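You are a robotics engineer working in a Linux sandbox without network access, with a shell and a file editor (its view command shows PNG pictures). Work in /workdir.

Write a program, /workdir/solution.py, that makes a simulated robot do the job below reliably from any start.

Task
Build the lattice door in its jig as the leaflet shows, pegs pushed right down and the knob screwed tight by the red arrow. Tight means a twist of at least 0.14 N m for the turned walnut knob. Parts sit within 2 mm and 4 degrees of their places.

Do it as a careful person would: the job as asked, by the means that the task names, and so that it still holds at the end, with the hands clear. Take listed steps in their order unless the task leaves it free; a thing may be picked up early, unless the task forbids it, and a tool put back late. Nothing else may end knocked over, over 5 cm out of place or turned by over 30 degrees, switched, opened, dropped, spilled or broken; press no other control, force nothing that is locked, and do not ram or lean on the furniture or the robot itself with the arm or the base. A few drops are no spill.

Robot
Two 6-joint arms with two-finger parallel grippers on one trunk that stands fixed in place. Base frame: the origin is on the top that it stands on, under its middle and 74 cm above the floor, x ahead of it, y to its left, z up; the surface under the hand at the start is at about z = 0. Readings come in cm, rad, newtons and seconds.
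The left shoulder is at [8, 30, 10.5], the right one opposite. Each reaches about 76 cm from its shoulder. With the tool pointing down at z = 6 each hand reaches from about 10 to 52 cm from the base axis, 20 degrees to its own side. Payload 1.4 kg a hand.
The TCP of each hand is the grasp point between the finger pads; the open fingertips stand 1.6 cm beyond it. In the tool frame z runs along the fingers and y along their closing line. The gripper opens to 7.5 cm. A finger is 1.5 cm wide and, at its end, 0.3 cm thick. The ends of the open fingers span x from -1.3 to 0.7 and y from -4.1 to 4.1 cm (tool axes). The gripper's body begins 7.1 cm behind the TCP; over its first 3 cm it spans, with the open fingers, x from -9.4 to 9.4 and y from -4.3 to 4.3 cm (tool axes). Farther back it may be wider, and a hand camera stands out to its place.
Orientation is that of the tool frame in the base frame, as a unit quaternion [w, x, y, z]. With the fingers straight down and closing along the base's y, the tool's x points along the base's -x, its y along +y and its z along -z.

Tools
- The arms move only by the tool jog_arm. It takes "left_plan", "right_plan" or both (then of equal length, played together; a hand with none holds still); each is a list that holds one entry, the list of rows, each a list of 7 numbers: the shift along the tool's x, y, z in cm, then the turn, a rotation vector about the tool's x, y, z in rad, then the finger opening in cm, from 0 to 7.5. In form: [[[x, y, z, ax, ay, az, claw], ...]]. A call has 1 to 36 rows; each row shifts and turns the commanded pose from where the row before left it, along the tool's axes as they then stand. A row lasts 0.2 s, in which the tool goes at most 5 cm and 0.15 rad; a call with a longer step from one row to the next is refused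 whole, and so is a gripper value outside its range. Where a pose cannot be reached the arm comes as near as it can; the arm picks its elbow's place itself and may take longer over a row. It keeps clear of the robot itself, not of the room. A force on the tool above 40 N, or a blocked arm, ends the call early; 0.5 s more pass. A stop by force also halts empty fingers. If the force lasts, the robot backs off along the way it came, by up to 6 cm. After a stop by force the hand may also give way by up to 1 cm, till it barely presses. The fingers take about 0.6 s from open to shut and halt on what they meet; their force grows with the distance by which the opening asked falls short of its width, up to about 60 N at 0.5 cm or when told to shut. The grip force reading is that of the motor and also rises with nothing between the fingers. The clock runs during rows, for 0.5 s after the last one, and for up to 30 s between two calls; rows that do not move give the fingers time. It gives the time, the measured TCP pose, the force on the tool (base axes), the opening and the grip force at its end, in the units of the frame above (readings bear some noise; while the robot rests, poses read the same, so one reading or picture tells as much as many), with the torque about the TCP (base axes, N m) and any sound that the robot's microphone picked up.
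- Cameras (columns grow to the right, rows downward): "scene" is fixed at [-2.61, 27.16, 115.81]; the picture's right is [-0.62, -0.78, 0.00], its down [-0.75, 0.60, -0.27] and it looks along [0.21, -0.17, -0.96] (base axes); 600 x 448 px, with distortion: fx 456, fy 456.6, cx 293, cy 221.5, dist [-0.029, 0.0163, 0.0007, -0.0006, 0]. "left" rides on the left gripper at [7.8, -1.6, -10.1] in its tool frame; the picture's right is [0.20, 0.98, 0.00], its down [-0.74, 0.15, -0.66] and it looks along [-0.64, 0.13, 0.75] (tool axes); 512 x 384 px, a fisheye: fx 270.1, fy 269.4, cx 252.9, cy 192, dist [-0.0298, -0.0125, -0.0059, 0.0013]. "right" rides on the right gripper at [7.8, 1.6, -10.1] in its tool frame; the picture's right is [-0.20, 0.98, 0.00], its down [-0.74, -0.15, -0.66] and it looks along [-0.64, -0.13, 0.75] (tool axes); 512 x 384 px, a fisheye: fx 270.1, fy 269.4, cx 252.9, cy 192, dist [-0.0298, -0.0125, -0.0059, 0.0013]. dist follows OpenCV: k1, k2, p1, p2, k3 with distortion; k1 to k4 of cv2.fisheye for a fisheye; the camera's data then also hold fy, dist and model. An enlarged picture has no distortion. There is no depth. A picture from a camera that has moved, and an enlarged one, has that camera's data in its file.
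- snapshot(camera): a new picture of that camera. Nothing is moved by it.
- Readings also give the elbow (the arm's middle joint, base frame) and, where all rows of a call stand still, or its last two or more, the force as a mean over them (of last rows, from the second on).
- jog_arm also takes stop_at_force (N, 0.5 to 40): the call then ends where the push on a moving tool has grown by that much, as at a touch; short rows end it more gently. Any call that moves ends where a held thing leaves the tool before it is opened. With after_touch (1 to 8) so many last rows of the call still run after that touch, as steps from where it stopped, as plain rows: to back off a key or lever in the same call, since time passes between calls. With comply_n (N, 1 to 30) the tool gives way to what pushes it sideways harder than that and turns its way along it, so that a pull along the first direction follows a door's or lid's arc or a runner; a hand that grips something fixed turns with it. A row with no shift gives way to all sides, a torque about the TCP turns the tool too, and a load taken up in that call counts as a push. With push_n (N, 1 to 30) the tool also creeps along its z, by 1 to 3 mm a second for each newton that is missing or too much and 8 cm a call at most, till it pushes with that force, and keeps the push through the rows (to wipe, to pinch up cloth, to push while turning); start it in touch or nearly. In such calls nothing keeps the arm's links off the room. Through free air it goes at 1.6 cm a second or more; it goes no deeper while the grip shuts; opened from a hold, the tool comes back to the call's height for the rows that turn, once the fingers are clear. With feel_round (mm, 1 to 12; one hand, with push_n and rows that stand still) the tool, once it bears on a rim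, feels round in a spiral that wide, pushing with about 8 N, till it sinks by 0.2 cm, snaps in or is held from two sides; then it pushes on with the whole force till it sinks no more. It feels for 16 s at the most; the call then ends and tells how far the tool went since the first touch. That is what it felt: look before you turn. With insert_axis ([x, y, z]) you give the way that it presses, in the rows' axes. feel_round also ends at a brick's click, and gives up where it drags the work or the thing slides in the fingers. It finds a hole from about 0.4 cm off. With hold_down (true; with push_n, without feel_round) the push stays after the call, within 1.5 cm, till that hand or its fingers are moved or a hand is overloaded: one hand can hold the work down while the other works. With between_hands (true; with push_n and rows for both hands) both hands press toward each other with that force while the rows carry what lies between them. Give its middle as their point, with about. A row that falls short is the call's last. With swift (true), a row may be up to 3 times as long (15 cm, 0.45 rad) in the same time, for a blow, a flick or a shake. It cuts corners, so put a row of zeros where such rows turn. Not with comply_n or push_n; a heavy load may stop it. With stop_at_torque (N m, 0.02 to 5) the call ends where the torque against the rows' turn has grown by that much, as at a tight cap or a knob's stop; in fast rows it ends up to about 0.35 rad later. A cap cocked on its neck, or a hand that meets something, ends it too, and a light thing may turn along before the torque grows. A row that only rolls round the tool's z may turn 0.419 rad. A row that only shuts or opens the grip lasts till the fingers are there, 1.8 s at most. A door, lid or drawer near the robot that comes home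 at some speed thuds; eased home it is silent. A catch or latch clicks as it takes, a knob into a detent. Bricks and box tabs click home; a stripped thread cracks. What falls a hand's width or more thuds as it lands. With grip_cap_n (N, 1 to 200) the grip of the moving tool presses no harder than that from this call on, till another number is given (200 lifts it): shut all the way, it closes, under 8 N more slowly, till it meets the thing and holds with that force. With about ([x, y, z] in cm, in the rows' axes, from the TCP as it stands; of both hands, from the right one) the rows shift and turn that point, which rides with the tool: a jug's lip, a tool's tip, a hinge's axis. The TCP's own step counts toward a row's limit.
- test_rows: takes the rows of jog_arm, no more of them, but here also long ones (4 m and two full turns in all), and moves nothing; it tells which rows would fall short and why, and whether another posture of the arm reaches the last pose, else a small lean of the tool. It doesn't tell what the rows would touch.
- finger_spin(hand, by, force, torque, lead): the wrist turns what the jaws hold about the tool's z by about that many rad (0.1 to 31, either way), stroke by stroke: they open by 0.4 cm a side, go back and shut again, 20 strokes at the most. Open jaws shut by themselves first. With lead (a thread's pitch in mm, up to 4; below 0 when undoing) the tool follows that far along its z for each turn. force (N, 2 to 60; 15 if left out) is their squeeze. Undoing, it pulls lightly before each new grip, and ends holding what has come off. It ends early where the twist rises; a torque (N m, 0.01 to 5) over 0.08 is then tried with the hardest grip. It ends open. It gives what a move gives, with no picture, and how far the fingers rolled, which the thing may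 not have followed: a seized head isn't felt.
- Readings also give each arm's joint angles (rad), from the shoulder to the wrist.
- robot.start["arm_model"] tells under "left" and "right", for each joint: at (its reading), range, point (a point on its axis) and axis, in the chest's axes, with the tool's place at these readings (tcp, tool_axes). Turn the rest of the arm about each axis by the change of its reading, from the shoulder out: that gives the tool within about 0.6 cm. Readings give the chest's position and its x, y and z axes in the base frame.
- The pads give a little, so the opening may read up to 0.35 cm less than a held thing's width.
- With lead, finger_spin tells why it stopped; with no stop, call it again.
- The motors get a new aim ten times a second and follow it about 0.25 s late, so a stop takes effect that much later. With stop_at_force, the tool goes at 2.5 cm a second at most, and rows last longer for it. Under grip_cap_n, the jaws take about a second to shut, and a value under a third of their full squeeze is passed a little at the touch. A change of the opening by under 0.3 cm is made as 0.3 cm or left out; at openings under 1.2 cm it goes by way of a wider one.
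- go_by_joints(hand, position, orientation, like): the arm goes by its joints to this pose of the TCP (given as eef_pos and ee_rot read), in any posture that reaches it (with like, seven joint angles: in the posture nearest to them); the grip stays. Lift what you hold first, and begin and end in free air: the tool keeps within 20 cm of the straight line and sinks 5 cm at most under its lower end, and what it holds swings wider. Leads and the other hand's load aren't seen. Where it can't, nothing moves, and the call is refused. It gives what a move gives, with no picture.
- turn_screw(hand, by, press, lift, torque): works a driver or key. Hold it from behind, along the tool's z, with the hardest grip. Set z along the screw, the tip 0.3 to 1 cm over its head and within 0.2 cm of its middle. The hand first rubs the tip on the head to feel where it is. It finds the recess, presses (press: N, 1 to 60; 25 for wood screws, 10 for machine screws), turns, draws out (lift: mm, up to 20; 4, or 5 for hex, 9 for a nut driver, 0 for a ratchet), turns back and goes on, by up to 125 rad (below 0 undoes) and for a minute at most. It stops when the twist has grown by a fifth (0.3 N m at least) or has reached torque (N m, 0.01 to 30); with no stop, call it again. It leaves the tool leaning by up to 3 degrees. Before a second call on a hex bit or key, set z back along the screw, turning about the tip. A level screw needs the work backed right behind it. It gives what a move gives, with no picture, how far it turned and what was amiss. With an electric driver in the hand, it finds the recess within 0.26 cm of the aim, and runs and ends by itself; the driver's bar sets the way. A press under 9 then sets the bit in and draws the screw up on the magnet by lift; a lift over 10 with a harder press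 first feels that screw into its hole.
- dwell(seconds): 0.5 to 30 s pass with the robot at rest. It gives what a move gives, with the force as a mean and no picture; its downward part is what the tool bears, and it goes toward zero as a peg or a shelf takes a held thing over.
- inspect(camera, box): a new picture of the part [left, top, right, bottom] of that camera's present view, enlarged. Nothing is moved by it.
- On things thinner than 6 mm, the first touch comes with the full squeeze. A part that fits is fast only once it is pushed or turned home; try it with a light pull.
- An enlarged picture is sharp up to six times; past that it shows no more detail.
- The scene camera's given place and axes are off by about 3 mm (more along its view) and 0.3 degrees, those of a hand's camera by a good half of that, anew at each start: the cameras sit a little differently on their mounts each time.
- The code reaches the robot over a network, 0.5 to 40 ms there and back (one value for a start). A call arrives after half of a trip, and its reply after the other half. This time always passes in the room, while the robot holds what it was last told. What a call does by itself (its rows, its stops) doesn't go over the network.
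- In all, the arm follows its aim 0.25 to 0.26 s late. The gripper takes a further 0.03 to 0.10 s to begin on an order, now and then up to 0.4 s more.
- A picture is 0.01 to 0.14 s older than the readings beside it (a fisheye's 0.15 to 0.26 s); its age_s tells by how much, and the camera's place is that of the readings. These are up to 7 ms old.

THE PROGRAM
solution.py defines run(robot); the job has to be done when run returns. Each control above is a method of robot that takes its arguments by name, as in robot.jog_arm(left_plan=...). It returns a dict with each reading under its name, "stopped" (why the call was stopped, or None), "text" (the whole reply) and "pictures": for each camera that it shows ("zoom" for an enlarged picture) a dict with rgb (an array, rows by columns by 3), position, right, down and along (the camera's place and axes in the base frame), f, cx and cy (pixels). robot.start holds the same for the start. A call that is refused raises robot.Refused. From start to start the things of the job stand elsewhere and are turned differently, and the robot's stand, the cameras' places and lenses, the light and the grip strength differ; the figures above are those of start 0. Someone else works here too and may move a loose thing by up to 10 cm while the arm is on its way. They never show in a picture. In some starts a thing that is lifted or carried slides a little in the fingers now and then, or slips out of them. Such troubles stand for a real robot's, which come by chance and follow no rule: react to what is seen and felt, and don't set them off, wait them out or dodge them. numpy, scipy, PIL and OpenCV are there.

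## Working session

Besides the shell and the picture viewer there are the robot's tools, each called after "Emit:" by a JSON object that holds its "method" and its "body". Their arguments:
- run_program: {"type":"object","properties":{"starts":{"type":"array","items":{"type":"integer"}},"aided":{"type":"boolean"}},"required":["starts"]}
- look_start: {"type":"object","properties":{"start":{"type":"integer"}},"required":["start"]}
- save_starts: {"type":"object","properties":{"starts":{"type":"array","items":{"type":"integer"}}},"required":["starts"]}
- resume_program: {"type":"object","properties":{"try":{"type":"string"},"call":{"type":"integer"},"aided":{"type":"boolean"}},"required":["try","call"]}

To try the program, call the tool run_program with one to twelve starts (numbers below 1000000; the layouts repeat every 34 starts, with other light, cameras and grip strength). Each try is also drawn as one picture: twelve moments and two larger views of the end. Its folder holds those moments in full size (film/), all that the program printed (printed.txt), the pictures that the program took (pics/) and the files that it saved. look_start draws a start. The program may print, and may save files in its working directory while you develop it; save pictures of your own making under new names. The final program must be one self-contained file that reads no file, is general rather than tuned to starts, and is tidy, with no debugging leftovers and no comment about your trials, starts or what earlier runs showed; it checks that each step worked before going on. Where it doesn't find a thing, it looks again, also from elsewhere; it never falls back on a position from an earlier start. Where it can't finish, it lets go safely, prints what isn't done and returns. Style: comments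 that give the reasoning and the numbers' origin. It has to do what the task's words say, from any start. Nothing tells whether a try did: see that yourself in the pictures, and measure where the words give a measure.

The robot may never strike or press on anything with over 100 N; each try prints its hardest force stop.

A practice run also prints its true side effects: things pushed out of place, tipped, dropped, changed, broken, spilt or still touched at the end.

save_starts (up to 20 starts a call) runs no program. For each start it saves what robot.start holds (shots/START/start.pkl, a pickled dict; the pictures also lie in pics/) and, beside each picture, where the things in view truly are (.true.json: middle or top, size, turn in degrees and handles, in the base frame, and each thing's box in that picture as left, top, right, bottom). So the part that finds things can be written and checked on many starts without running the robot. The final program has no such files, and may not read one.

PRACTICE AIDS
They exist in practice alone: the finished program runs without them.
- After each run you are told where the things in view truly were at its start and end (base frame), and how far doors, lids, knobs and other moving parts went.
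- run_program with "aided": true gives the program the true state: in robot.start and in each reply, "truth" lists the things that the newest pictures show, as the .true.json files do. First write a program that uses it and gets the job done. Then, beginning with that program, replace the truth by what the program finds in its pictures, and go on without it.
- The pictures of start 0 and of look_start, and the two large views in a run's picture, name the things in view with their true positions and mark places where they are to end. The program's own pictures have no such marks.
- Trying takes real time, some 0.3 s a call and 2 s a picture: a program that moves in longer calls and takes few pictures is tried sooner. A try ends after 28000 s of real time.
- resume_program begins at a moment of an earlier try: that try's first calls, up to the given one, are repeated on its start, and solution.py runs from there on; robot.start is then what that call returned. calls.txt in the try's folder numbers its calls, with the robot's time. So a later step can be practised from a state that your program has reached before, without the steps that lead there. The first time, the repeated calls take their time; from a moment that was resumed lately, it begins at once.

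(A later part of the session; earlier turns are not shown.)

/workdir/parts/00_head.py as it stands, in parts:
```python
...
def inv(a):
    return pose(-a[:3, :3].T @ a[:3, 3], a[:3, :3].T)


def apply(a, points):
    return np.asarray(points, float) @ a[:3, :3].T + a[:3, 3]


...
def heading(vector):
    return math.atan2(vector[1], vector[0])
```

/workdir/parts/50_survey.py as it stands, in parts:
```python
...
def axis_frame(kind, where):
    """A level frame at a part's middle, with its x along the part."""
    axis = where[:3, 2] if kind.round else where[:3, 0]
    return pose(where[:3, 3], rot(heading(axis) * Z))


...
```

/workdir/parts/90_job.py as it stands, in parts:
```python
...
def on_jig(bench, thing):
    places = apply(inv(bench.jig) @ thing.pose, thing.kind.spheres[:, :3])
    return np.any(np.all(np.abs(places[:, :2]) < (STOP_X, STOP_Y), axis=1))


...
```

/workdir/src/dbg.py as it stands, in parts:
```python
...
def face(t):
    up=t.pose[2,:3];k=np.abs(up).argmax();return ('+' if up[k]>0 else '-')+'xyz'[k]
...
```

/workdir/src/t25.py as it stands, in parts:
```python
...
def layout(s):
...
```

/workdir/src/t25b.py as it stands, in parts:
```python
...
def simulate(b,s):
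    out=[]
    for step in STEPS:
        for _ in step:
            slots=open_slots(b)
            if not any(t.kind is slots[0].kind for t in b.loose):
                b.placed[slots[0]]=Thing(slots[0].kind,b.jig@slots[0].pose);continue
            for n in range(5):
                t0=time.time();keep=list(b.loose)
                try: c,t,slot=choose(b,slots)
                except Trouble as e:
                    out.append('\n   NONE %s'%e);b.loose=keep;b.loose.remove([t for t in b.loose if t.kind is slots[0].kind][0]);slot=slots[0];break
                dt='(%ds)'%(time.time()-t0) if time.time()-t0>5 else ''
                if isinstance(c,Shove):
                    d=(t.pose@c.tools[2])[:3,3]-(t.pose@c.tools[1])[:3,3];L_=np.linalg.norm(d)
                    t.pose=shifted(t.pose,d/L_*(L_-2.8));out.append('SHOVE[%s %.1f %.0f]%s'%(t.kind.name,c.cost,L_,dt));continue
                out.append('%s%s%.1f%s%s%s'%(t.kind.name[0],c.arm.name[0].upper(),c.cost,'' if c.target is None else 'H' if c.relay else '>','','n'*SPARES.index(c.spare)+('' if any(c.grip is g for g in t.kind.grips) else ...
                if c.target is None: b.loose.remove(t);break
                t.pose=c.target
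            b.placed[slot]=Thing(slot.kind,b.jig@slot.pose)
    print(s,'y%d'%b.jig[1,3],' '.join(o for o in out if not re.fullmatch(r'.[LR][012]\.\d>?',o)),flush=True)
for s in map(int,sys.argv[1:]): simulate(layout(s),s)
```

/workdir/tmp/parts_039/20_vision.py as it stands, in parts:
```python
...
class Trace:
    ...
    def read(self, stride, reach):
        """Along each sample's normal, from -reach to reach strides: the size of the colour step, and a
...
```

```bash
cd /workdir && sed -n 1,290p parts/50_survey.py
```

```text
# ------------------------------------------------------------------------------------------ finding things

class Map:
    """A grid of points over a part of the bench, on which views are laid together."""

    def __init__(self, frame, low, high, cell, height):
        xs, ys = np.arange(low[0], high[0], cell), np.arange(low[1], high[1], cell)
        self.cell, self.shape = cell, (len(xs), len(ys))
        grid = np.stack([*np.meshgrid(xs, ys, indexing="ij"), np.full(self.shape, height)], axis=-1)
        self.points = apply(frame, grid.reshape(-1, 3))

    def blend(self, views, features, bodies=()):
        """features(view, colours, pixels) at each point, from the steepest view that sees it, and where any does."""
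        total, best = None, np.full(len(self.points), 0.35)
        for view in views:
            pixels = view.project(self.points)
            steep = unit(view.camera[:3, 3] - self.points)[:, 2]
            seen = np.flatnonzero(view.inside(pixels) & (steep > best))
            seen = seen[~view.hidden(self.points[seen], bodies)]
            values = features(view, view.colours(pixels.reshape(*self.shape, 2)).reshape(-1, 3)[seen], pixels[seen])
            total = np.zeros((len(best), values.shape[1]), np.float32) if total is None else total
            total[seen], best[seen] = values, steep[seen]
        return total.reshape(*self.shape, -1), best.reshape(self.shape) > 0.35

    def find_plate(self, views, half, sign):
        """The likeliest pose, up to a half turn, of a rectangle that is warmer (sign 1) or colder (-1) in
        colour than each of its four borders, and by how much."""
        span = COLOURS[PLY, :2] - COLOURS[BLUE, :2]
        warmth, seen = self.blend(views, lambda view, rgb, _: chroma(rgb)[:, :2] @ span[:, None] / (span @ span))
        warmth, seen = sign * warmth[..., 0] * seen, seen.astype(np.float32)
        size = math.ceil((math.hypot(*half) + 3) / self.cell)
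        u, v = np.mgrid[-size:size + 1, -size:size + 1] * self.cell
        best = (-1.0, None)
        for yaw in np.arange(-math.pi / 2, math.pi / 2 - 0.01, math.pi / 16):
            x, y = u * math.cos(yaw) + v * math.sin(yaw), v * math.cos(yaw) - u * math.sin(yaw)
            along, across = np.abs(x) < half[0], np.abs(y) < half[1]
            masks = [along & across] + [across & (np.abs(x - s * (half[0] + 1.2)) < 1.2) for s in (-1, 1)]
            masks += [along & (np.abs(y - s * (half[1] + 1.2)) < 1.2) for s in (-1, 1)]
            kernels = [(mask / mask.sum()).astype(np.float32) for mask in masks]
            shares = np.array([cv2.filter2D(seen, -1, k, borderType=cv2.BORDER_CONSTANT) for k in kernels])
            means = np.array([cv2.filter2D(warmth, -1, k, borderType=cv2.BORDER_CONSTANT) for k in kernels])
            means /= np.maximum(shares, 0.01)
            merit = np.where(shares.min(axis=0) > 0.35, means[0] - (means[1:].max(axis=0) + means[1:].mean(axis=0)) / 2, -1)
            if merit.max() > best[0]:
                best = (float(merit.max()), pose(self.points[merit.argmax()] * [1, 1, 0], rot(yaw * Z)))
        return best


def sample(view, points):
    """The median colour of those points that show."""
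    points = points[view.inside(view.project(points)) & ~view.hidden(points)]
    return np.median(view.colours(view.project(points)[None])[0], axis=0) if len(points) > 2 else None


def learn_colours(view, jig):
    grid = np.array([(x, y, BOARD) for x in np.arange(-11, 11.1, 0.5) for y in np.arange(-13, 13.1, 0.5)])
    x, y = np.abs(grid[:, :2]).T
    colours = [sample(view, apply(jig, grid[mask])) for mask in ((x > 7.8) & (y < 7.5) | (y > 10.2) & (x < 5),
                                                                 (x < 6) & (y < 8.5))]
    if all(colour is not None for colour in colours):
        view.palette.learn(*colours)


def spot_jig(view):
    """The jig's pose as this view has it, if it shows: a cold panel on warm plywood, and the red arrow."""
    eye = view.camera[:3, 3]
    # Seen aslant from an arm whose errors are not known yet, the jig may seem centimetres too high or too low.
    found = [(*Map(np.eye(4), eye - 55, eye + 55, 0.6, 1.4 + z).find_plate([view], (6.9, 9.4), -1), z) for z in (0, 2.5, 5, -2.5)]
    contrast, jig, z = max(found, key=lambda entry: entry[0])
    if contrast < 0.4:
        return None
    jig = shifted(jig, z * Z)
    learn_colours(view, jig)
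    fit = match([view], [(JIG, jig)], jig, [0.8, 0.8, 1.2, 0.06, 0.06, 0.08])
    log("spot %.2f %.2f" % (contrast, fit.score), deg(untwist(fit.motion @ jig)))  #DBG
    dump("spot", view, fit)  #DBG
    if fit.score < 0.18:
        return None
    ends = [fit.motion @ jig @ turned(k * math.pi * Z) for k in (0, 1)]
    colours = [sample(view, apply(end, [(-11.5 + 0.2 * a, 0.2 * b, BOARD) for a, b in CORNERS])) for end in ends]
    red = [0.5 if colour is None else (chroma(colour) - view.palette.offset)[0] for colour in colours]
    return ends[int(np.argmax(red))] if abs(red[0] - red[1]) > 0.2 else None


def level(where):
    return pose(where[:3, 3] * [1, 1, 0], rot(heading(where[:3, 0]) * Z))


def find_jig(bench):
    """Look down on the middle of the arms' reach, from side to side. Returns the arm that saw the jig."""
    for distance, y in itertools.product((36, 30), (12, -12, 24, -24, 2, -2)):
        arm, area = bench.arms[y > 0], [(31 + 11 * a, y + 13 * b, 1) for a, b in CORNERS]
        jig = spot_jig(bench.view(arm)) if bench.go_to_one(arm, bench.vantages(arm, area, distance)) else None
        if jig is not None:
            bench.jig = level(jig)
            return arm
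    raise Trouble("the jig is not to be seen")


def calibrate(bench, arm, landmarks, count):
    """Look at the landmarks from postures that are as unlike as can be, which shows the joints' errors."""
    choices = [c for _, where in landmarks for distance in (21, 27, 35) for c in bench.vantages(arm, where[:3, 3], distance)]
    been, good = [arm.q], 0
    for _ in range(2 * count):
        choices.sort(key=lambda c: -min(np.abs(c[1] - q) @ [2, 1, 1, 1, 1, 0.7] for q in been) + 3 * c[0][2, 2])
        if good == count or not bench.go_to_one(arm, choices):
            break
        been.append(arm.q)
        before = arm.tool  #DBG
        fit = arm.locate([bench.view(arm)], landmarks)
        log("cal", arm.name, fit and "%.2f %d" % (fit.score, fit.support), deg(untwist(inv(before) @ arm.tool)))  #DBG
        good += fit is not None
    if good < 3:
        raise Trouble(f"the {arm.name} camera does not make out the jig")


def set_up(bench, arm):
    """Teach an arm its camera's colours and mount, and its own errors."""
    for distance in (30, 36, 42, 26):
        if bench.go_to_one(arm, bench.vantages(arm, bench.jig[:3, 3], distance)):
            jig = spot_jig(bench.view(arm))
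            if jig is not None:
                arm.correct(jig @ inv(bench.jig), spread(inv(arm.tool) @ jig, [0.5] * 3 + [0.02] * 3))
                break
    else:
        raise Trouble(f"the {arm.name} camera does not find the jig")
    arm.find_mount()
    view = bench.view(arm)
    if arm.locate([view], [(JIG, bench.jig)]):
        learn_colours(view, bench.jig)
    calibrate(bench, arm, [(JIG, bench.jig)], 5)


def bearings(bench, arm):
    """A wide view. Where the jig or the tray is near in it, they put the hand's place right, so that what is seen
    from here lies truly among their walls."""
    view = bench.view(arm)
    landmarks = [(shape, where) for shape, where in ((JIG, bench.jig), (TRAY, bench.tray)) if where is not None
                 and view.inside(view.project(where[:3, 3]), 40) and gap(where, view.camera)[0] < 45]
    if landmarks:
        before = arm.tool  #DBG
        fit = arm.locate([view], landmarks, bench.parts())
        log("  bearings", arm.name, len(landmarks), fit and "%.2f %d" % (fit.score, fit.support), (arm.tool - before)[:3, 3])  #DBG
    return view


def nearer_arm(bench, place):
    return min(bench.arms, key=lambda arm: np.linalg.norm(arm.foot - place))


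def scan(bench, targets):
    """A wide view of each target, taken by the nearer hand."""
    views = []
    for arm, target in itertools.product(bench.arms, targets):
        if arm is nearer_arm(bench, target):
            if any(bench.go_to_one(arm, bench.vantages(arm, target, distance)) for distance in (28, 36)):
                views.append(bearings(bench, arm))
    return views


def bench_map(bench, cell, middle=(0, 0, 0), radius=200):
    """A map of the bench's top within a square about a point."""
    middle, (low, high) = apply(inv(bench.jig), middle)[:2], np.transpose([BENCH_X, BENCH_Y])
    return Map(bench.jig, np.clip(middle - radius, low, high - 5), np.clip(middle + radius, low + 5, high), cell, 0.6)


def best_views(views, points, bodies=()):
    """The views in order of how fully, how steeply and from how near they show these points."""
    def merit(view):
        shown = view.inside(view.project(points), 4) & ~view.hidden(points, bodies)
        sight = view.camera[:3, 3] - points.mean(axis=0)
        return shown.mean() ** 3 * unit(sight)[2] / np.linalg.norm(sight)
    return sorted(views, key=merit, reverse=True)


def find_tray(bench, views):
    chart = bench_map(bench, 0.6)
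    for view in views:
        view.blockers.append((JIG, bench.jig, 0.3))
    _, tray = chart.find_plate(views, TRAY.high[:2], 1)
    for view in views:
        view.blockers.pop()
    if tray is not None:
        view = best_views(views, apply(tray, [(a * 11, b * 13, 1) for a, b in CORNERS] + [Z]))[0]
        ends = [tray @ turned(k * math.pi * Z) for k in (0, 1)]
        fits = [match([view], [(TRAY, end)], end, [0.6, 0.6, 0.1, 0.005, 0.005, 0.06]) for end in ends]
        fit, end = max(zip(fits, ends), key=lambda pair: pair[0].score)
        log("tray", [round(f.score, 2) for f in fits], deg(untwist(inv(bench.jig) @ fit.motion @ end)))  #DBG
        if fit.score > 0.15:
            bench.tray = level(fit.motion @ end)
            pin_tray(bench)


def pin_tray(bench):
    """Fingers have to get in between the jig and the tray, so the one is measured from the other in a single look."""
    boards = [(JIG, bench.jig), (TRAY, bench.tray)]
    middles = [where[:3, 3] for _, where in boards]
    arm = nearer_arm(bench, np.mean(middles, axis=0))
    if any(bench.go_to_one(arm, bench.vantages(arm, middles, distance)) for distance in (32, 38, 44)):
        views = [bench.view(arm, apply(where, shape.rows[:, :3])) for shape, where in boards]
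        unsure = spread(inv(arm.tool) @ bench.tray, [0.4, 0.4, 0.01, 1e-3, 1e-3, 0.02])
        fit = arm.locate(views, boards[:1], bench.parts()) and arm.locate(views, boards[1:], bench.parts(), unsure)
        if fit:
            bench.tray = level(fit.motion @ bench.tray)
        log("pinned", fit and "%.2f" % fit.score, deg(untwist(inv(bench.jig) @ bench.tray)))  #DBG


def find_leaflet(bench, views):
    """The leaflet is the one large pale patch. Its foot is the straight stretch of the patch's near edge."""
    chart = bench_map(bench, 0.4)
    chart.points[:, 2] = 0
    pale, _ = chart.blend(views, lambda view, rgb, _: view.palette.shares(rgb)[:, [WHITE, MAPLE]].sum(axis=1, keepdims=True))
    patch = cv2.morphologyEx((cv2.blur(pale[..., 0], (3, 3)) > 0.6).astype(np.uint8), cv2.MORPH_OPEN, np.ones((5, 5)))
    patch[:int(-BENCH_X[0] / chart.cell)] = 0
    columns = np.flatnonzero(patch.any(axis=0))
    edge = chart.points.reshape(*chart.shape, 3)[patch.argmax(axis=0)[columns], columns]
    foot = edge[:0]
    for a, b in zip(edge, edge[40:]):
        on_line = edge[np.abs(np.cross(edge - a, unit(b - a))[:, 2]) < 0.5]
        foot = max(foot, on_line, key=len)
    if len(foot) * chart.cell > 25:
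        # It is an A3 sheet that leans back by 30 degrees; the box also takes in the fold behind it.
        middle, axes = (foot[0] + foot[-1]) / 2, rot((heading(foot[-1] - foot[0]) - math.pi / 2) * Z)
        half = max(21.5, np.linalg.norm(foot[-1] - foot[0]) / 2, 43 - np.linalg.norm(foot[-1] - foot[0]) / 2)
        bench.leaflet = (pose(middle, axes @ rot(0.52 * Y)) @ pose((7.7, 0, 15)), (8, half, 16))
        log("leaflet", apply(inv(bench.jig), middle), half)  #DBG


def strongest_strip(points, width):
    """Among scattered points, the straight unbroken strip of this width that holds the most. Returns its
    middle, heading and length, and which points are in it."""
    angles = np.arange(120) * math.pi / 120
    across = (points[:, :2] - points[:, :2].mean(axis=0)) @ np.array([-np.sin(angles), np.cos(angles)])
    bins = np.round((across - across.min()) / 0.1).astype(int)
    counts = np.array([np.bincount(column, minlength=bins.max() + 1) for column in bins.T], np.float32)
    counts = cv2.blur(cv2.blur(counts, (int(width / 0.1) | 1, 1), borderType=cv2.BORDER_CONSTANT), (5, 1))
    angle, offset = np.unravel_index(counts.argmax(), counts.shape)
    inside = np.abs(bins[:, angle] - offset) * 0.1 <= width / 2 + 0.1
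    along = points @ [math.cos(angles[angle]), math.sin(angles[angle]), 0]
    ordered = np.sort(along[inside])
    run = max(np.split(ordered, np.flatnonzero(np.diff(ordered) > 1.5) + 1), key=len)
    inside &= (along >= run[0]) & (along <= run[-1])
    middle = points[inside].mean(axis=0)
    middle += ((run[0] + run[-1]) / 2 - along[inside].mean()) * rot(angles[angle] * Z)[:, 0]
    return middle, angles[angle], run[-1] - run[0] + 0.2, inside


def rest_on(ground, middle, yaw, kind, rest, overhang=0.3):
    """The pose of a part that lies in one of its rests along a heading over a point. Like any straight thing,
    it bears on the highest line between two points of the ground to either side of its middle."""
    corners, axes = np.vstack([apply(rest, block.corners) for block in kind.shape.blocks]), rot(yaw * Z)
    half = max(corners[:, 0].max() - overhang, 0.1)
    spots = np.linspace(-half, half, 2 * math.ceil(half / 0.4) + 2)
    heights = ground.heights(middle + np.outer(spots, axes[:, 0]))
    near, far = np.split(np.array([spots, heights]), 2, axis=1)
    slopes = (far[1] - near[1][:, None]) / (far[0] - near[0][:, None])
    levels = near[1][:, None] - slopes * near[0][:, None] - 1e-3 * np.abs(slopes)
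    slope = slopes.flat[levels.argmax()] * (not kind.round)
    return pose((*middle[:2], levels.max() - corners[:, 2].min()), axes @ rot(-math.atan(slope) * Y)) @ rest


def resting(ground, middle, yaw, kind, rest):
    """The poses that such a part may have: its ends may or may not reach a step, and a peg may be in a hole."""
    where, other = (rest_on(ground, middle, yaw, kind, rest, overhang) for overhang in (0.2, 1.3))
    if kind is PEG and abs(rest[2, 2]) > 0.9 and where[2, 3] > 3:
        return [where, shifted(where, -1.0 * Z)]
    return [where, other] if gap(where, other)[0] > 0.1 else [where]


def guesses(kinds, ground, material, middle, yaw, length):
    """Those of these kinds of part, with poses, that might show as this strip."""
    for kind in kinds:
        for rest in kind.rests if kind.material == material else ():
            half = np.abs(rest[:3, :3]) @ kind.half
            # A part may show shorter where it is hidden, and longer by its height in a slanting view.
            spare = 2 * half[0] - length
            if -1.5 - 1.5 * half[2] < spare < 1.5 + 0.9 * half[0]:
                for shift in (0,) if abs(spare) < 1 else (-spare / 2, 0, spare / 2):
                    for where in resting(ground, middle + shift * rot(yaw * Z)[:, 0], yaw, kind, rest):
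                        yield kind, where


def seated(ground, kind, where, eye):
    """A single view tells depth badly: move a fitted pose along the line of sight till it rests on the ground.
    Returns that pose, if it is near, and how far the part's ends had to go."""
    frame, sight = axis_frame(kind, where), where[:3, 3] - eye
    rest = max(kind.rests, key=lambda r: (r[2, 2] * where[2, 2] + (frame @ r)[0, 2] * where[0, 2] + (frame @ r)[1, 2] * where[1, 2])
               if kind.round else np.sum((kind.twins @ inv(where) @ frame @ r)[:, range(3), range(3)], axis=1).max())
    options = []
    for option in resting(ground, where[:3, 3], heading(frame[:3, 0]), kind, rest):
```

```bash
cd /workdir && sed -n 291,520p parts/50_survey.py
```

```text
        option = shifted(option, sight * [1, 1, 0] * (option[2, 3] - where[2, 3]) / sight[2])
        option = min(option @ kind.twins, key=lambda twin: gap(twin, where)[1])
        distance, angle = gap(option, where)
        options.append((distance + np.abs((option - where)[2, :3]) @ kind.half * 0.7, option))
    distance, option = min(options, key=lambda pair: pair[0])
    return (option if distance < 1.1 else where), distance


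def axis_frame(kind, where):
    """A level frame at a part's middle, with its x along the part."""
    axis = where[:3, 2] if kind.round else where[:3, 0]
    return pose(where[:3, 3], rot(heading(axis) * Z))


def filling(view, shape, where, others):
    """The pixels that a shape covers, one in four of them, with the material that it shows at each."""
    labels = np.full(view.rgb.shape[:2], OTHER, np.uint8)
    for block in shape.blocks:
        corners = apply(where, block.corners)
        hull = cv2.convexHull(np.round(8 * view.project(corners)).astype(np.int32))
        cv2.fillConvexPoly(labels, hull, block.material, shift=3)
    rows, columns = 2 * np.argwhere(labels[::2, ::2] != OTHER).T
    pixels = np.column_stack([columns, rows])
    seen = ~view.hidden(view.on_level(pixels, where[2, 3] + 0.2), others)
    return view.rgb[rows[seen], columns[seen]], labels[rows[seen], columns[seen]]


def weigh(view, kind, where, doubt, others):
    """Fit a part to a view. Returns the evidence for it and its pose. The evidence, in pixels along the part,
    is that of the edges that agree and of the inside that has the right colour, less what fails to show."""
    fit = match([view], [(kind.shape, where)], axis_frame(kind, where), doubt, others)
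    weigh.fit = fit  #DBG
    where = fit.motion @ where
    colours, labels = filling(view, kind.shape, where, others)
    if not fit.traces or len(labels) < 8:
        return -1.0, where
    trace, own = fit.traces[0], np.sum(view.palette.shares(colours) * KIN[labels], axis=1).mean()
    outline = trace.outline * trace.length
    edges = (trace.agreed - np.where(trace.outline, 0.22, 0.06)) @ trace.length
    fit.own = own, edges / (outline.sum() + 30)  #DBG
    if own < 0.45 or edges < 0.08 * (outline.sum() + 30):
        return -1.0, where
    # Where a whole stretch of the part shows no outline on either side, the part is not there.
    stretch = ((apply(inv(where), trace.points)[:, 0] + 15) / 1.5).astype(int)
    lengths = np.bincount(stretch, outline)
    missing = lengths @ (np.bincount(stretch, outline * trace.agreed) < 0.15 * lengths)
    return edges - 2 * missing + (own - 0.7) * outline.sum(), where


def right_way_round(views, kind, where, others):
    """A long part fills the same box after a half turn about any axis. With the pose held fast, the edges that
    these four share count alike, and the notches and laps decide."""
    turns, merits = [np.eye(4)] + [turned(math.pi * axis) for axis in (X, Y, Z)], np.zeros(4)
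    for view in views:
        fitted = match([view], [(kind.shape, where)], where, [0.15, 0.15, 0.15, 0.02, 0.01, 0.01], others).motion @ where
        for k, turn in enumerate(turns):
            fit = match([view], [(kind.shape, fitted @ turn)], where, [0.02] + [1e-3] * 2 + [1e-4] * 3, others)
            merits[k] += sum((trace.agreed - np.where(trace.outline, 0.3, 0.15)) @ trace.length for trace in fit.traces)
    log("   round", kind.name, merits.astype(int))  #DBG
    return where @ turns[merits.argmax()]


def has_stud(view, stile):
    """Whether brass shows where the stud of an upright stile would stand."""
    points = STUD + list(itertools.product(*[np.linspace(-0.7, 0.7, 15)] * 2, [0]))
    shares = view.palette.shares(view.colours(view.project(apply(stile, points))[None]))[0]
    return np.mean(shares[:, BRASS] > 0.6) > 0.06


Strip = collections.namedtuple("Strip", "material middle yaw length")


def axis_points(strip, beyond=0.0):
    return strip.middle + np.outer(np.linspace(-1, 1, 9) * (strip.length / 2 + beyond), rot(strip.yaw * Z)[:, 0])


def find_strips(bench, views, middle=(0, 0, 0), radius=200, doubted=()):
    """Strips of the parts' colours that these views show, apart from the parts that are known and not doubted."""
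    # Seen from above, a brace is 0.4 cm wide. The coarse map, which is fooled less often, may just miss that.
    chart = bench_map(bench, 0.1 if radius < 8 else 0.14 if bench.surveys > 1 else 0.2, middle, radius)
    chart.points[:, 2] += Room(bench.fixtures(combs=False)).heights(chart.points)
    known = [(thing.kind.shape, thing.pose, 0.35) for thing in bench.loose if thing not in doubted]
    if bench.leaflet:
        known.append((Shape([box(*np.outer(bench.leaflet[1], (-1, 1)), WHITE)], spacing=50), bench.leaflet[0], 0.3))

    def unexplained(view, rgb, pixels):
        """A part may have fallen on the door, so built-in parts explain only their own colours."""
        shares, beyond = view.palette.shares(rgb)[:, [CHERRY, MAPLE, WALNUT]], view.on_level(pixels, 0)
        for material, margin, columns in ((CHERRY, 0.3, [0]), (MAPLE, 0.25, [1]), (WALNUT, 0.25, [0, 2])):
            bodies = [(t.kind.shape, t.pose, margin) for t in bench.placed.values() if t.kind.material == material]
            if bodies:
                shares[np.ix_(view.hidden(beyond, bodies), columns)] = 0
        return shares

    shares, _ = chart.blend(views, unexplained, known)
    cherry, maple, walnut = (cv2.blur(shares[..., k], (3, 3)) for k in range(3))
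    # Walnut that stands on wood shines as red as cherry, but cherry parts are all broad.
    broad = cv2.morphologyEx((cherry > 0.5).astype(np.uint8), cv2.MORPH_OPEN, np.ones((int(1.2 / chart.cell),) * 2))
    slim = (cherry + walnut > 0.5) & (cv2.dilate(broad, np.ones((int(1.8 / chart.cell),) * 2)) == 0)
    for material, mask, width, least in ((CHERRY, broad > 0, 2.8, 8), (MAPLE, maple > 0.5, 0.8, 1.5), (WALNUT, slim, 0.9, 0.27)):
        count, labels = cv2.connectedComponents(cv2.dilate(mask.astype(np.uint8), np.ones((5, 5))))
        for label in range(1, count):
            points = chart.points[(mask & (labels == label)).ravel()]
            while len(points):
                *strip, inside = strongest_strip(points, width)
                if inside.sum() * chart.cell ** 2 < least:
                    break
                yield Strip(material, *strip)
                local = (points - strip[0]) @ rot(strip[1] * Z)
                points = points[(np.abs(local[:, 0]) > strip[2] / 2 + 0.6) | (np.abs(local[:, 1]) > width / 2 + 0.6)]


def covered(thing, strip):
    """The share of a strip that a part of its material explains."""
    inside = np.abs(apply(inv(thing.pose), axis_points(strip, -0.1 * strip.length))) < thing.kind.half + 1
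    return inside.all(axis=1).mean() * (thing.kind.material == strip.material)


def overlap(a, b):
    """Whether much of one part lies over or under the other, or in it."""
    one, other = carried(a.pose, a.kind.spheres), carried(b.pose, b.kind.spheres)
    touching = cdist(one[:, :2], other[:, :2]) - one[:, 3:] - other[:, 3] < 0.1
    return a.kind.material == b.kind.material and max(touching.any(axis=0).mean(), touching.any(axis=1).mean()) > 0.4


def examine(bench, seed, kinds):
    """Look at a strip from half a radian to either side, where notches show as gaps and a standing peg differs
    from a lying one, and if need be from above. Add the parts that it is made of; those that were thought to lie
    there have to stand up to them."""
    arm, ends, views, found = nearer_arm(bench, seed.middle), axis_points(seed, 2.5), [], []
    rivals = [thing for thing in bench.loose if covered(thing, seed)]
    for slant in (-0.55, 0.55, 0):
        side = rot(seed.yaw * Z) @ rot(slant * X) @ Z
        if not found and any(bench.go_to_one(arm, bench.vantages(arm, ends, distance + 0.3 * seed.length, side))
                             for distance in (17, 23, 30)):
            bearings(bench, arm)
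            views.append(bench.view(arm, np.vstack([ends + 2.5 * way for way in (X, Y, -X, -Y, Z)])))
            views[-1].seed = seed  #DBG
            found = make_out(bench, views, seed, kinds, rivals) if len(views) > 1 else []
    log("id", seed.middle, len(views), [(t.kind.name[:5], face(t), int(t.evidence), t.dbg[2]) for t in sorted(found, key=lambda t: -t.evidence)[:4]], [(t.kind.name[:5], int(t.evidence)) for t in rivals])  #DBG
    best = max(found, key=lambda thing: thing.evidence, default=None)
    if best and 2 * best.kind.half[0] > seed.length + 4:  # both ends have to be in view to tell bars apart
        return examine(bench, Strip(seed.material, best.place, heading(best.pose[:3, 0]), 2 * best.kind.half[0]), kinds)
    bench.loose, others = [thing for thing in bench.loose if thing not in rivals], bench.bodies(-0.25)
    for thing in sorted(found + rivals, key=lambda thing: -thing.evidence):
        if any(overlap(thing, known) for known in bench.loose + [t for t in bench.placed.values() if t.place[2] + 0.5 > thing.place[2]]):
            continue
        bench.loose.append(thing)
        if thing in found: dump("id", *thing.dbg[:2]); del thing.dbg  #DBG
        if thing in found and thing.kind.half[0] > 5:
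            thing.pose = right_way_round(views, thing.kind, thing.pose, others)
            if thing.kind in (STUDDED, PLAIN) and thing.pose[2, 2] > 0.9:
                thing.kind = STUDDED if any(has_stud(view, thing.pose) for view in views) else PLAIN
            arm.locate(views[-1:], [(thing.kind.shape, thing.pose)], others, looseness(arm, thing, 0.3))


def looseness(arm, thing, doubt):
    """The covariance of a loose part's pose in a tool's frame: if it lies level, its height is known."""
    up = np.abs(thing.pose[2, :3])
    slanted = (max(up[2], math.hypot(*up[:2])) if thing.kind.round else up.max()) < 0.9998
    return spread(inv(arm.tool) @ axis_frame(thing.kind, thing.pose),
                  [doubt, doubt, *([0.15, 0.1, 0.03] if slanted else [0.03, 0.004, 0.004]), doubt / max(thing.kind.half[0], 2)])


def make_out(bench, views, seed, kinds, rivals):
    """The parts that a strip may be. A guess that fits one view has to fit another, and should rest on the ground."""
    ground, others, found = Room(bench.fixtures(combs=False)), bench.bodies(-0.25), []
    for view in views:
        for strip in find_strips(bench, [view], seed.middle, seed.length / 2 + 5, rivals):
            if strip.material != seed.material or cdist(axis_points(strip), axis_points(seed)).min() > 2:
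                continue
            doubt = [0.5, 0.35, 0.2, 0.1, 0.02 + 0.1 / strip.length, 0.02 + 0.2 / strip.length]
            tried = [(*weigh(view, kind, where, doubt, others), kind) for kind, where in guesses(kinds, ground, *strip)]
            for (evidence, where, kind), other in itertools.product(sorted(tried, key=lambda entry: -entry[0])[:4], views):
                if evidence > 0 and other is not view:
                    more, second = weigh(other, kind, where, [0.25] * 3 + [0.05, 0.02, 0.02], others)
                    rest, afloat = seated(ground, kind, blend(where, second, 0.5), (view.camera + other.camera)[:3, 3] / 2)
                    doubtful = (gap(where, second)[0] / 1.2) ** 2 + np.clip((afloat - 0.5) / 1.4, 0, 0.7) ** 2
                    if more > 0:
                        found.append(Thing(kind, rest, (evidence + more) * math.exp(-doubtful)))
                        found[-1].dbg = other, weigh.fit, (int(evidence), int(more), round(gap(where, second)[0], 1), round(float(afloat), 1))  #DBG
    return found


def lacking(bench):
    """How many parts of each kind are still to be found (below 0: too many were made out)."""
    needed = [slot.kind for step in STEPS for slot in step if slot not in bench.placed]
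    return {kind: needed.count(kind) - sum(thing.kind is kind for thing in bench.loose) for kind in KINDS}


def examine_all(bench, seeds):
    """Examine the seeds that may be a lacking part: hand by hand, the nearest one next, but for those that a
    found part explains."""
    materials = {kind.material for kind, count in lacking(bench).items() if count > 0}
    kinds = list(dict.fromkeys(slot.kind for step in STEPS for slot in step if slot not in bench.placed))
    seeds, last = [seed for seed in seeds if seed.material in materials], bench.arms[0].tool[:3, 3]
    while seeds:
        seed = seeds.pop(int(np.argmin([np.linalg.norm(s.middle - last) + 100 * (s.middle[1] > 0) for s in seeds])))
        if all(covered(thing, seed) < 1 for thing in bench.loose):
            examine(bench, seed, kinds)
            last = seed.middle


def survey(bench):
    """Look over the whole bench, each time from other places, and examine all that is not known yet."""
    shift = (0, 1, -1)[bench.surveys % 3]
    bench.surveys += 1
    bench.loose = [thing for thing in bench.loose if lacking(bench)[thing.kind] >= 0]  # of too many, one is wrong
    xs, ys = np.add((-22, 0, 21), -5 * abs(shift)), np.linspace(BENCH_Y[0] + 12, BENCH_Y[1] - 12, 6) + 6 * shift
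    views = scan(bench, [apply(bench.jig, (x, y, 0)) for k, y in enumerate(ys) for x in xs[::(-1) ** k]])
    find_tray(bench, views)
    if bench.leaflet is None:
        find_leaflet(bench, views)
    examine_all(bench, find_strips(bench, views))
    inventory(bench)  #DBG
    bench.scan = [v.number for v in views]  #DBG


def look_round(bench, place):
    """Find what lies unknown within 18 cm of a place, and in an enlarged picture what is small and nearer."""
    place = place * [1, 1, 0]
    views = scan(bench, [place])
    if views:
        near = bench.view(nearer_arm(bench, place), place + 12 * np.array([X, Y, -X, -Y]))
        examine_all(bench, find_strips(bench, [near] + views, place, 18))
    inventory(bench)  #DBG
```

```bash
cd /workdir && cat > src/t25c.py <<'EOF'
src=open('/workdir/src/t25b.py').read()
exec(src[:src.index('for s in map(int')].replace("print(s,'y%d'","print(s,'y%d'").replace("if not re.fullmatch(r'.[LR][012]\\.\\d>?',o)",""))
b=layout(29)
for t in b.loose: print(t.kind.name,np.round(apply(inv(b.jig),t.place),1),round(math.degrees(heading(axis_frame(t.kind,t.pose)[:3,0]))),face(t),on_jig(b,t))
_c=choose
def choose(b,slots):
    c,t,slot=_c(b,slots);print(t.kind.name,np.round(t.place,1),c.arm.name,round(c.cost,1),getattr(c,'target',None) is not None and np.round(c.target[:3,3],1),flush=True);return c,t,slot
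simulate(b,29)
EOF
timeout 400 python3 src/t25c.py; ls runs | grep start29
```

```text
studded stile [-6.9 33.9  0.8] -3 +z False
rail [-5.8 47.   0.8] -176 +z False
plain stile [-5.2 40.7  0.8] -6 +z False
rail [-8.2 62.6  0.8] -12 +z False
long bar [-28.9 -12.6   0.6] -156 +z False
long bar [-5.6 -7.6  1.5] 0 +z True
short bar [ -5.6 -10.6   1.5] 0 +z True
short bar [  9.9 -37.3   0.6] -153 +z False
short bar [ 21.9 -19.6   0.6] -178 +z False
brace [ 8.3 -6.2  0.6] -101 +z True
peg [ -3.4 -32.2   1.4] 0 +z False
brace [ -5.7 -19.2   1.5] 128 +z False
peg [ -3.3 -28.6   2.3] 0 +z False
brace [-11.7  -1.    0.6] -168 -z True
peg [  0.  -28.6   2.3] 0 +z False
brace [  7.1 -16.8   0.7] -127 +y False
long bar [28.5 -5.5  1.5] right 2.4 [11.5  2.5  0.6]
short bar [28.5 -8.5  1.5] left 2.3 [16.9  0.7  0.6]
brace [22.4  1.1  0.6] left 2.3 [13.3  0.7  0.6]
studded stile [27.2 36.   0.8] left 0.1 False
plain stile [28.9 42.8  0.8] left 2.1 False
rail [28.3 49.1  0.8] left 3.1 [33.1 48.1  0.8]
rail [33.1 48.1  0.8] left 1.6 False
peg [ 30.7 -30.1   1.4] right 0.0 False
peg [ 30.8 -26.5   2.3] right 1.5 [ 9.1 12.1  1.4]
peg [ 9.1 12.1  1.4] left 0.0 False
peg [ 34.1 -26.5   2.3] right 0.0 False
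long bar [  5.2 -10.5   0.6] left 0.1 False
long bar [11.5  2.5  0.6] left 0.1 False
short bar [16.9  0.7  0.6] left 0.4 False
short bar [ 44.  -35.2   0.6] right 1.5 False
short bar [ 56.  -17.5   0.6] right 2.1 False
brace [13.3  0.7  0.6] right 0.3 False
brace [ 28.4 -17.1   1.5] right 2.1 [18.1  0.1  0.6]
brace [18.1  0.1  0.6] left 0.3 False
brace [ 41.2 -14.7   0.7] right 4.9 [18.1  0.1  0.6]
brace [18.1  0.1  0.6] right 0.3 False
29 y2 lR2.4> sL2.3>n bL2.3> sL0.1 pL2.1 rL3.1> rL1.6 
   NONE no rail was to be had pR0.0 pR1.5> pL0.0 pR0.0 lL0.1 lL0.1 sL0.4 sR1.5 sR2.1 bR0.3(7s) bR2.1>(6s) bL0.3(6s) bR4.9Hn(5s) bR0.3 
   NONE no brace was to be had
012_start29
034_start29
037_start29
```

```bash
cd /workdir && cp -r parts tmp/parts_041 && awk 'length>120{print FILENAME":"FNR": "$0}' parts/*.py | grep -v '#DBG'; cat src/names.py
```

```text
parts/15_things.py:115:         self.grips = sorted(self.round_grips() if self.round else self.long_grips(faces, flips), key=lambda grip: grip.cost)
parts/15_things.py:125:         return turned(face * math.pi / 2 * X), width, height, max(0.2 - height, height - 1.05) if height > 0.3 else 0.03 - height
parts/15_things.py:129:         for face, flip, share, lean in itertools.product(faces, flips, np.linspace(-0.7, 0.7, 13 if self.half[0] > 5 else 7), LEANS):
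parts/30_arm.py:8: STIFFNESS = np.array([80, 80, 80, 10, 10, 10])  # N m for each rad that a joint is kept from its aim, as the readings show
parts/30_arm.py:323:         ways = np.vstack([(axis - apply(tool, [(0, 0, 0), (-4.4, 0, -10)])) * [1, 1, 0] for axis in (self.base, -2 * X)])
parts/30_arm.py:371:         picture = self.robot.inspect(camera=self.name, box=[float(left), row, float(right), row + 2])["pictures"]["zoom"]
parts/40_bench.py:184:                 cost = 2 * math.acos(min(1.0, -side @ axes @ sight)) + 0.12 * np.abs(q - arm.q).sum() + framing(arm, tool, points)
parts/50_survey.py:43:             merit = np.where(shares.min(axis=0) > 0.35, means[0] - (means[1:].max(axis=0) + means[1:].mean(axis=0)) / 2, -1)
parts/50_survey.py:68:     found = [(*Map(np.eye(4), eye - 55, eye + 55, 0.6, 1.4 + z).find_plate([view], (6.9, 9.4), -1), z) for z in (0, 2.5, 5, -2.5)]
parts/50_survey.py:102:     choices = [c for _, where in landmarks for distance in (21, 27, 35) for c in bench.vantages(arm, where[:3, 3], distance)]
parts/50_survey.py:212:     pale, _ = chart.blend(views, lambda view, rgb, _: view.palette.shares(rgb)[:, [WHITE, MAPLE]].sum(axis=1, keepdims=True))
parts/50_survey.py:287:     rest = max(kind.rests, key=lambda r: (r[2, 2] * where[2, 2] + (frame @ r)[0, 2] * where[0, 2] + (frame @ r)[1, 2] * where[1, 2])
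parts/50_survey.py:345:         fitted = match([view], [(kind.shape, where)], where, [0.15, 0.15, 0.15, 0.02, 0.01, 0.01], others).motion @ where
parts/50_survey.py:390:     for material, mask, width, least in ((CHERRY, broad > 0, 2.8, 8), (MAPLE, maple > 0.5, 0.8, 1.5), (WALNUT, slim, 0.9, 0.27)):
parts/50_survey.py:436:         if any(overlap(thing, known) for known in bench.loose + [t for t in bench.placed.values() if t.place[2] + 0.5 > thing.place[2]]):
parts/50_survey.py:452:                   [doubt, doubt, *([0.15, 0.1, 0.03] if slanted else [0.03, 0.004, 0.004]), doubt / max(thing.kind.half[0], 2)])
parts/50_survey.py:464:             for (evidence, where, kind), other in itertools.product(sorted(tried, key=lambda entry: -entry[0])[:4], views):
parts/50_survey.py:467:                     rest, afloat = seated(ground, kind, blend(where, second, 0.5), (view.camera + other.camera)[:3, 3] / 2)
parts/60_handling.py:29:         ahead = points[(points[:, 0] > min(-2.5, points[:, 0].max() - 3)) & (points[:, 0] < max(far, points[:, 0].min() + 4))]
parts/60_handling.py:50:     fits = [match(views, [(kind.shape, start)], start, [0.1, 0.02, 0.02, 0.005, 0.002, 0.002], others) for start in starts]
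parts/60_handling.py:146:     if not (measure_hold(bench, arm, doubt=1 + 2 * bool(grip.after)) or measure_hold(bench, arm, doubt=3) or kind is PEG):
parts/60_handling.py:211:     taker.swing(bench.route(taker, inverse(taker.base, taker.aim_for(raised(tool, HOVER))), bench.room(taker)), grip.width + SPARES[0])
parts/70_plan.py:147:             ends = (next((c for c in carries if stance(c.arm, rooms[c.arm], kind, where, c.grip.after or c.grip, SPARES[0])
parts/70_plan.py:195:             last = relay and by_way_of_mat(bench, thing, rest, [Carry(0, bench.other(carry.arm), relay[1])], onward, effort)
parts/70_plan.py:210:     for thing in sorted(filter(takes.get, things), key=lambda thing: takes[thing][0].cost + 3 * slot.kind.turns_left(thing.pose)):
parts/80_fitting.py:24:         others = [(JIG, bench.jig, -0.03)] + [(t.kind.shape, t.pose, -0.01) for t in bench.placed.values() if t is not thing]
parts/80_fitting.py:42:     choices = [c for distance in (19, 25, 32) for side in slants for c in bench.vantages(arm, points, distance, side)[:4]]
parts/80_fitting.py:46:     if not any(bench.go_to_one(arm, bench.vantages(arm, corners, distance + 3 * abs(turn))) for distance in (25, 30, 35)):
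parts/80_fitting.py:54:     fit = match(aslant + views, [(kind.shape, where)], where, [0.08, 0.08, 0.2, 0.03, tilt, tilt / 2], bench.bodies(-0.02))
parts/80_fitting.py:92:                 cost = distance / 25 - 3 * min(abs(sight @ abeam), 0.65) - sight[2] + 3 * hidden + framing(other, tool, points)
parts/80_fitting.py:103:     fit = arm.locate([view, bench.view(arm, apply(bench.jig, JIG.rows[:, :3]))], door(bench), [(kind.shape, where, 0.15)])
parts/80_fitting.py:137:         return self.where @ pose(self.corner + self.signs * (along, across, height), axes) @ pose(-self.corner) @ inv(self.arm.hold)
parts/80_fitting.py:140:         return apply(self.arm.hold, self.corner * [spot, 1, 1]), self.where[:3, :3] @ (self.signs * (forth, aside, -down))
parts/80_fitting.py:193:         guide.go((1, dict(spot=-1, down=1.5)), (3, dict(swerve=0.15)), (6, dict(swerve=-0.15)), (3, dict(swerve=0, spot=0)))
parts/80_fitting.py:196:     guide.go((2, dict(forth=0, aside=lead.bias, down=3)), (3, dict(height=min(guide.state["height"], max(guide.height() - 0.3, 0)))))
parts/80_fitting.py:208:         guide.go((1, dict(height=max(height - 0.2, 0))), *[(3, dict(forth=a, aside=b)) for a, b in (*pushes, (0, lead.bias))])
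parts/85_knob.py:99:             twists = (turn_about(arm, here, hold, pair, 1) - np.median(free or 0.05) for pair in zip(angles, angles[1:]))
parts/90_job.py:12:     """The best carry or shove toward one of these slots, with its part and its slot. What lies on the jig is in the way,
parts/90_job.py:17:         carry = by_way_of_mat(bench, thing, thing.kind.rest_of(thing.pose), ways_to_take(bench, thing, thing.pose), any_way(bench, thing.kind), 4)
parts/90_job.py:41:         if thing.kind is slots[0].kind is KNOB and gap(thing.pose, slot_pose(bench, slots[0]))[0] < 1.1 and thing.pose[2, 2] > 0.95:
import ast,builtins,symtable,sys
src=open('/workdir/solution.py').read()
top=symtable.symtable(src,'s','exec')
glob={s.get_name() for s in top.get_symbols() if s.is_assigned() or s.is_imported() or s.is_namespace()}
used=set()
def walk(t):
    for s in t.get_symbols():
        if s.is_referenced(): used.add(s.get_name())
        if s.is_global() and s.is_referenced() and s.get_name() not in glob and not hasattr(builtins,s.get_name()): print('undefined',s.get_name(),'in',t.get_name())
    for c in t.get_children(): walk(c)
walk(top)
print('unused globals',glob-used)
tree=ast.parse(src)
attrs={n.attr for n in ast.walk(tree) if isinstance(n,ast.Attribute) and isinstance(n.ctx,ast.Load)}
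stored={n.attr for n in ast.walk(tree) if isinstance(n,ast.Attribute) and isinstance(n.ctx,ast.Store)}
meths={f.name for c in ast.walk(tree) if isinstance(c,ast.ClassDef) for f in c.body if isinstance(f,ast.FunctionDef)}
print('unused attrs',stored-attrs,'unused methods',meths-attrs)
for f in ast.walk(tree):
    if isinstance(f,ast.FunctionDef):
        st={n.id for n in ast.walk(f) if isinstance(n,ast.Name) and isinstance(n.ctx,ast.Store)}|{a.arg for a in f.args.args}
        ld={n.id for n in ast.walk(f) if isinstance(n,ast.Name) and isinstance(n.ctx,ast.Load)}
        if st-ld-{'_','self'}: print('unused in',f.name,st-ld)
print('lines',len(src.splitlines()),'long',sum(len(l)>120 for l in src.splitlines()),max(map(len,src.splitlines())))
```

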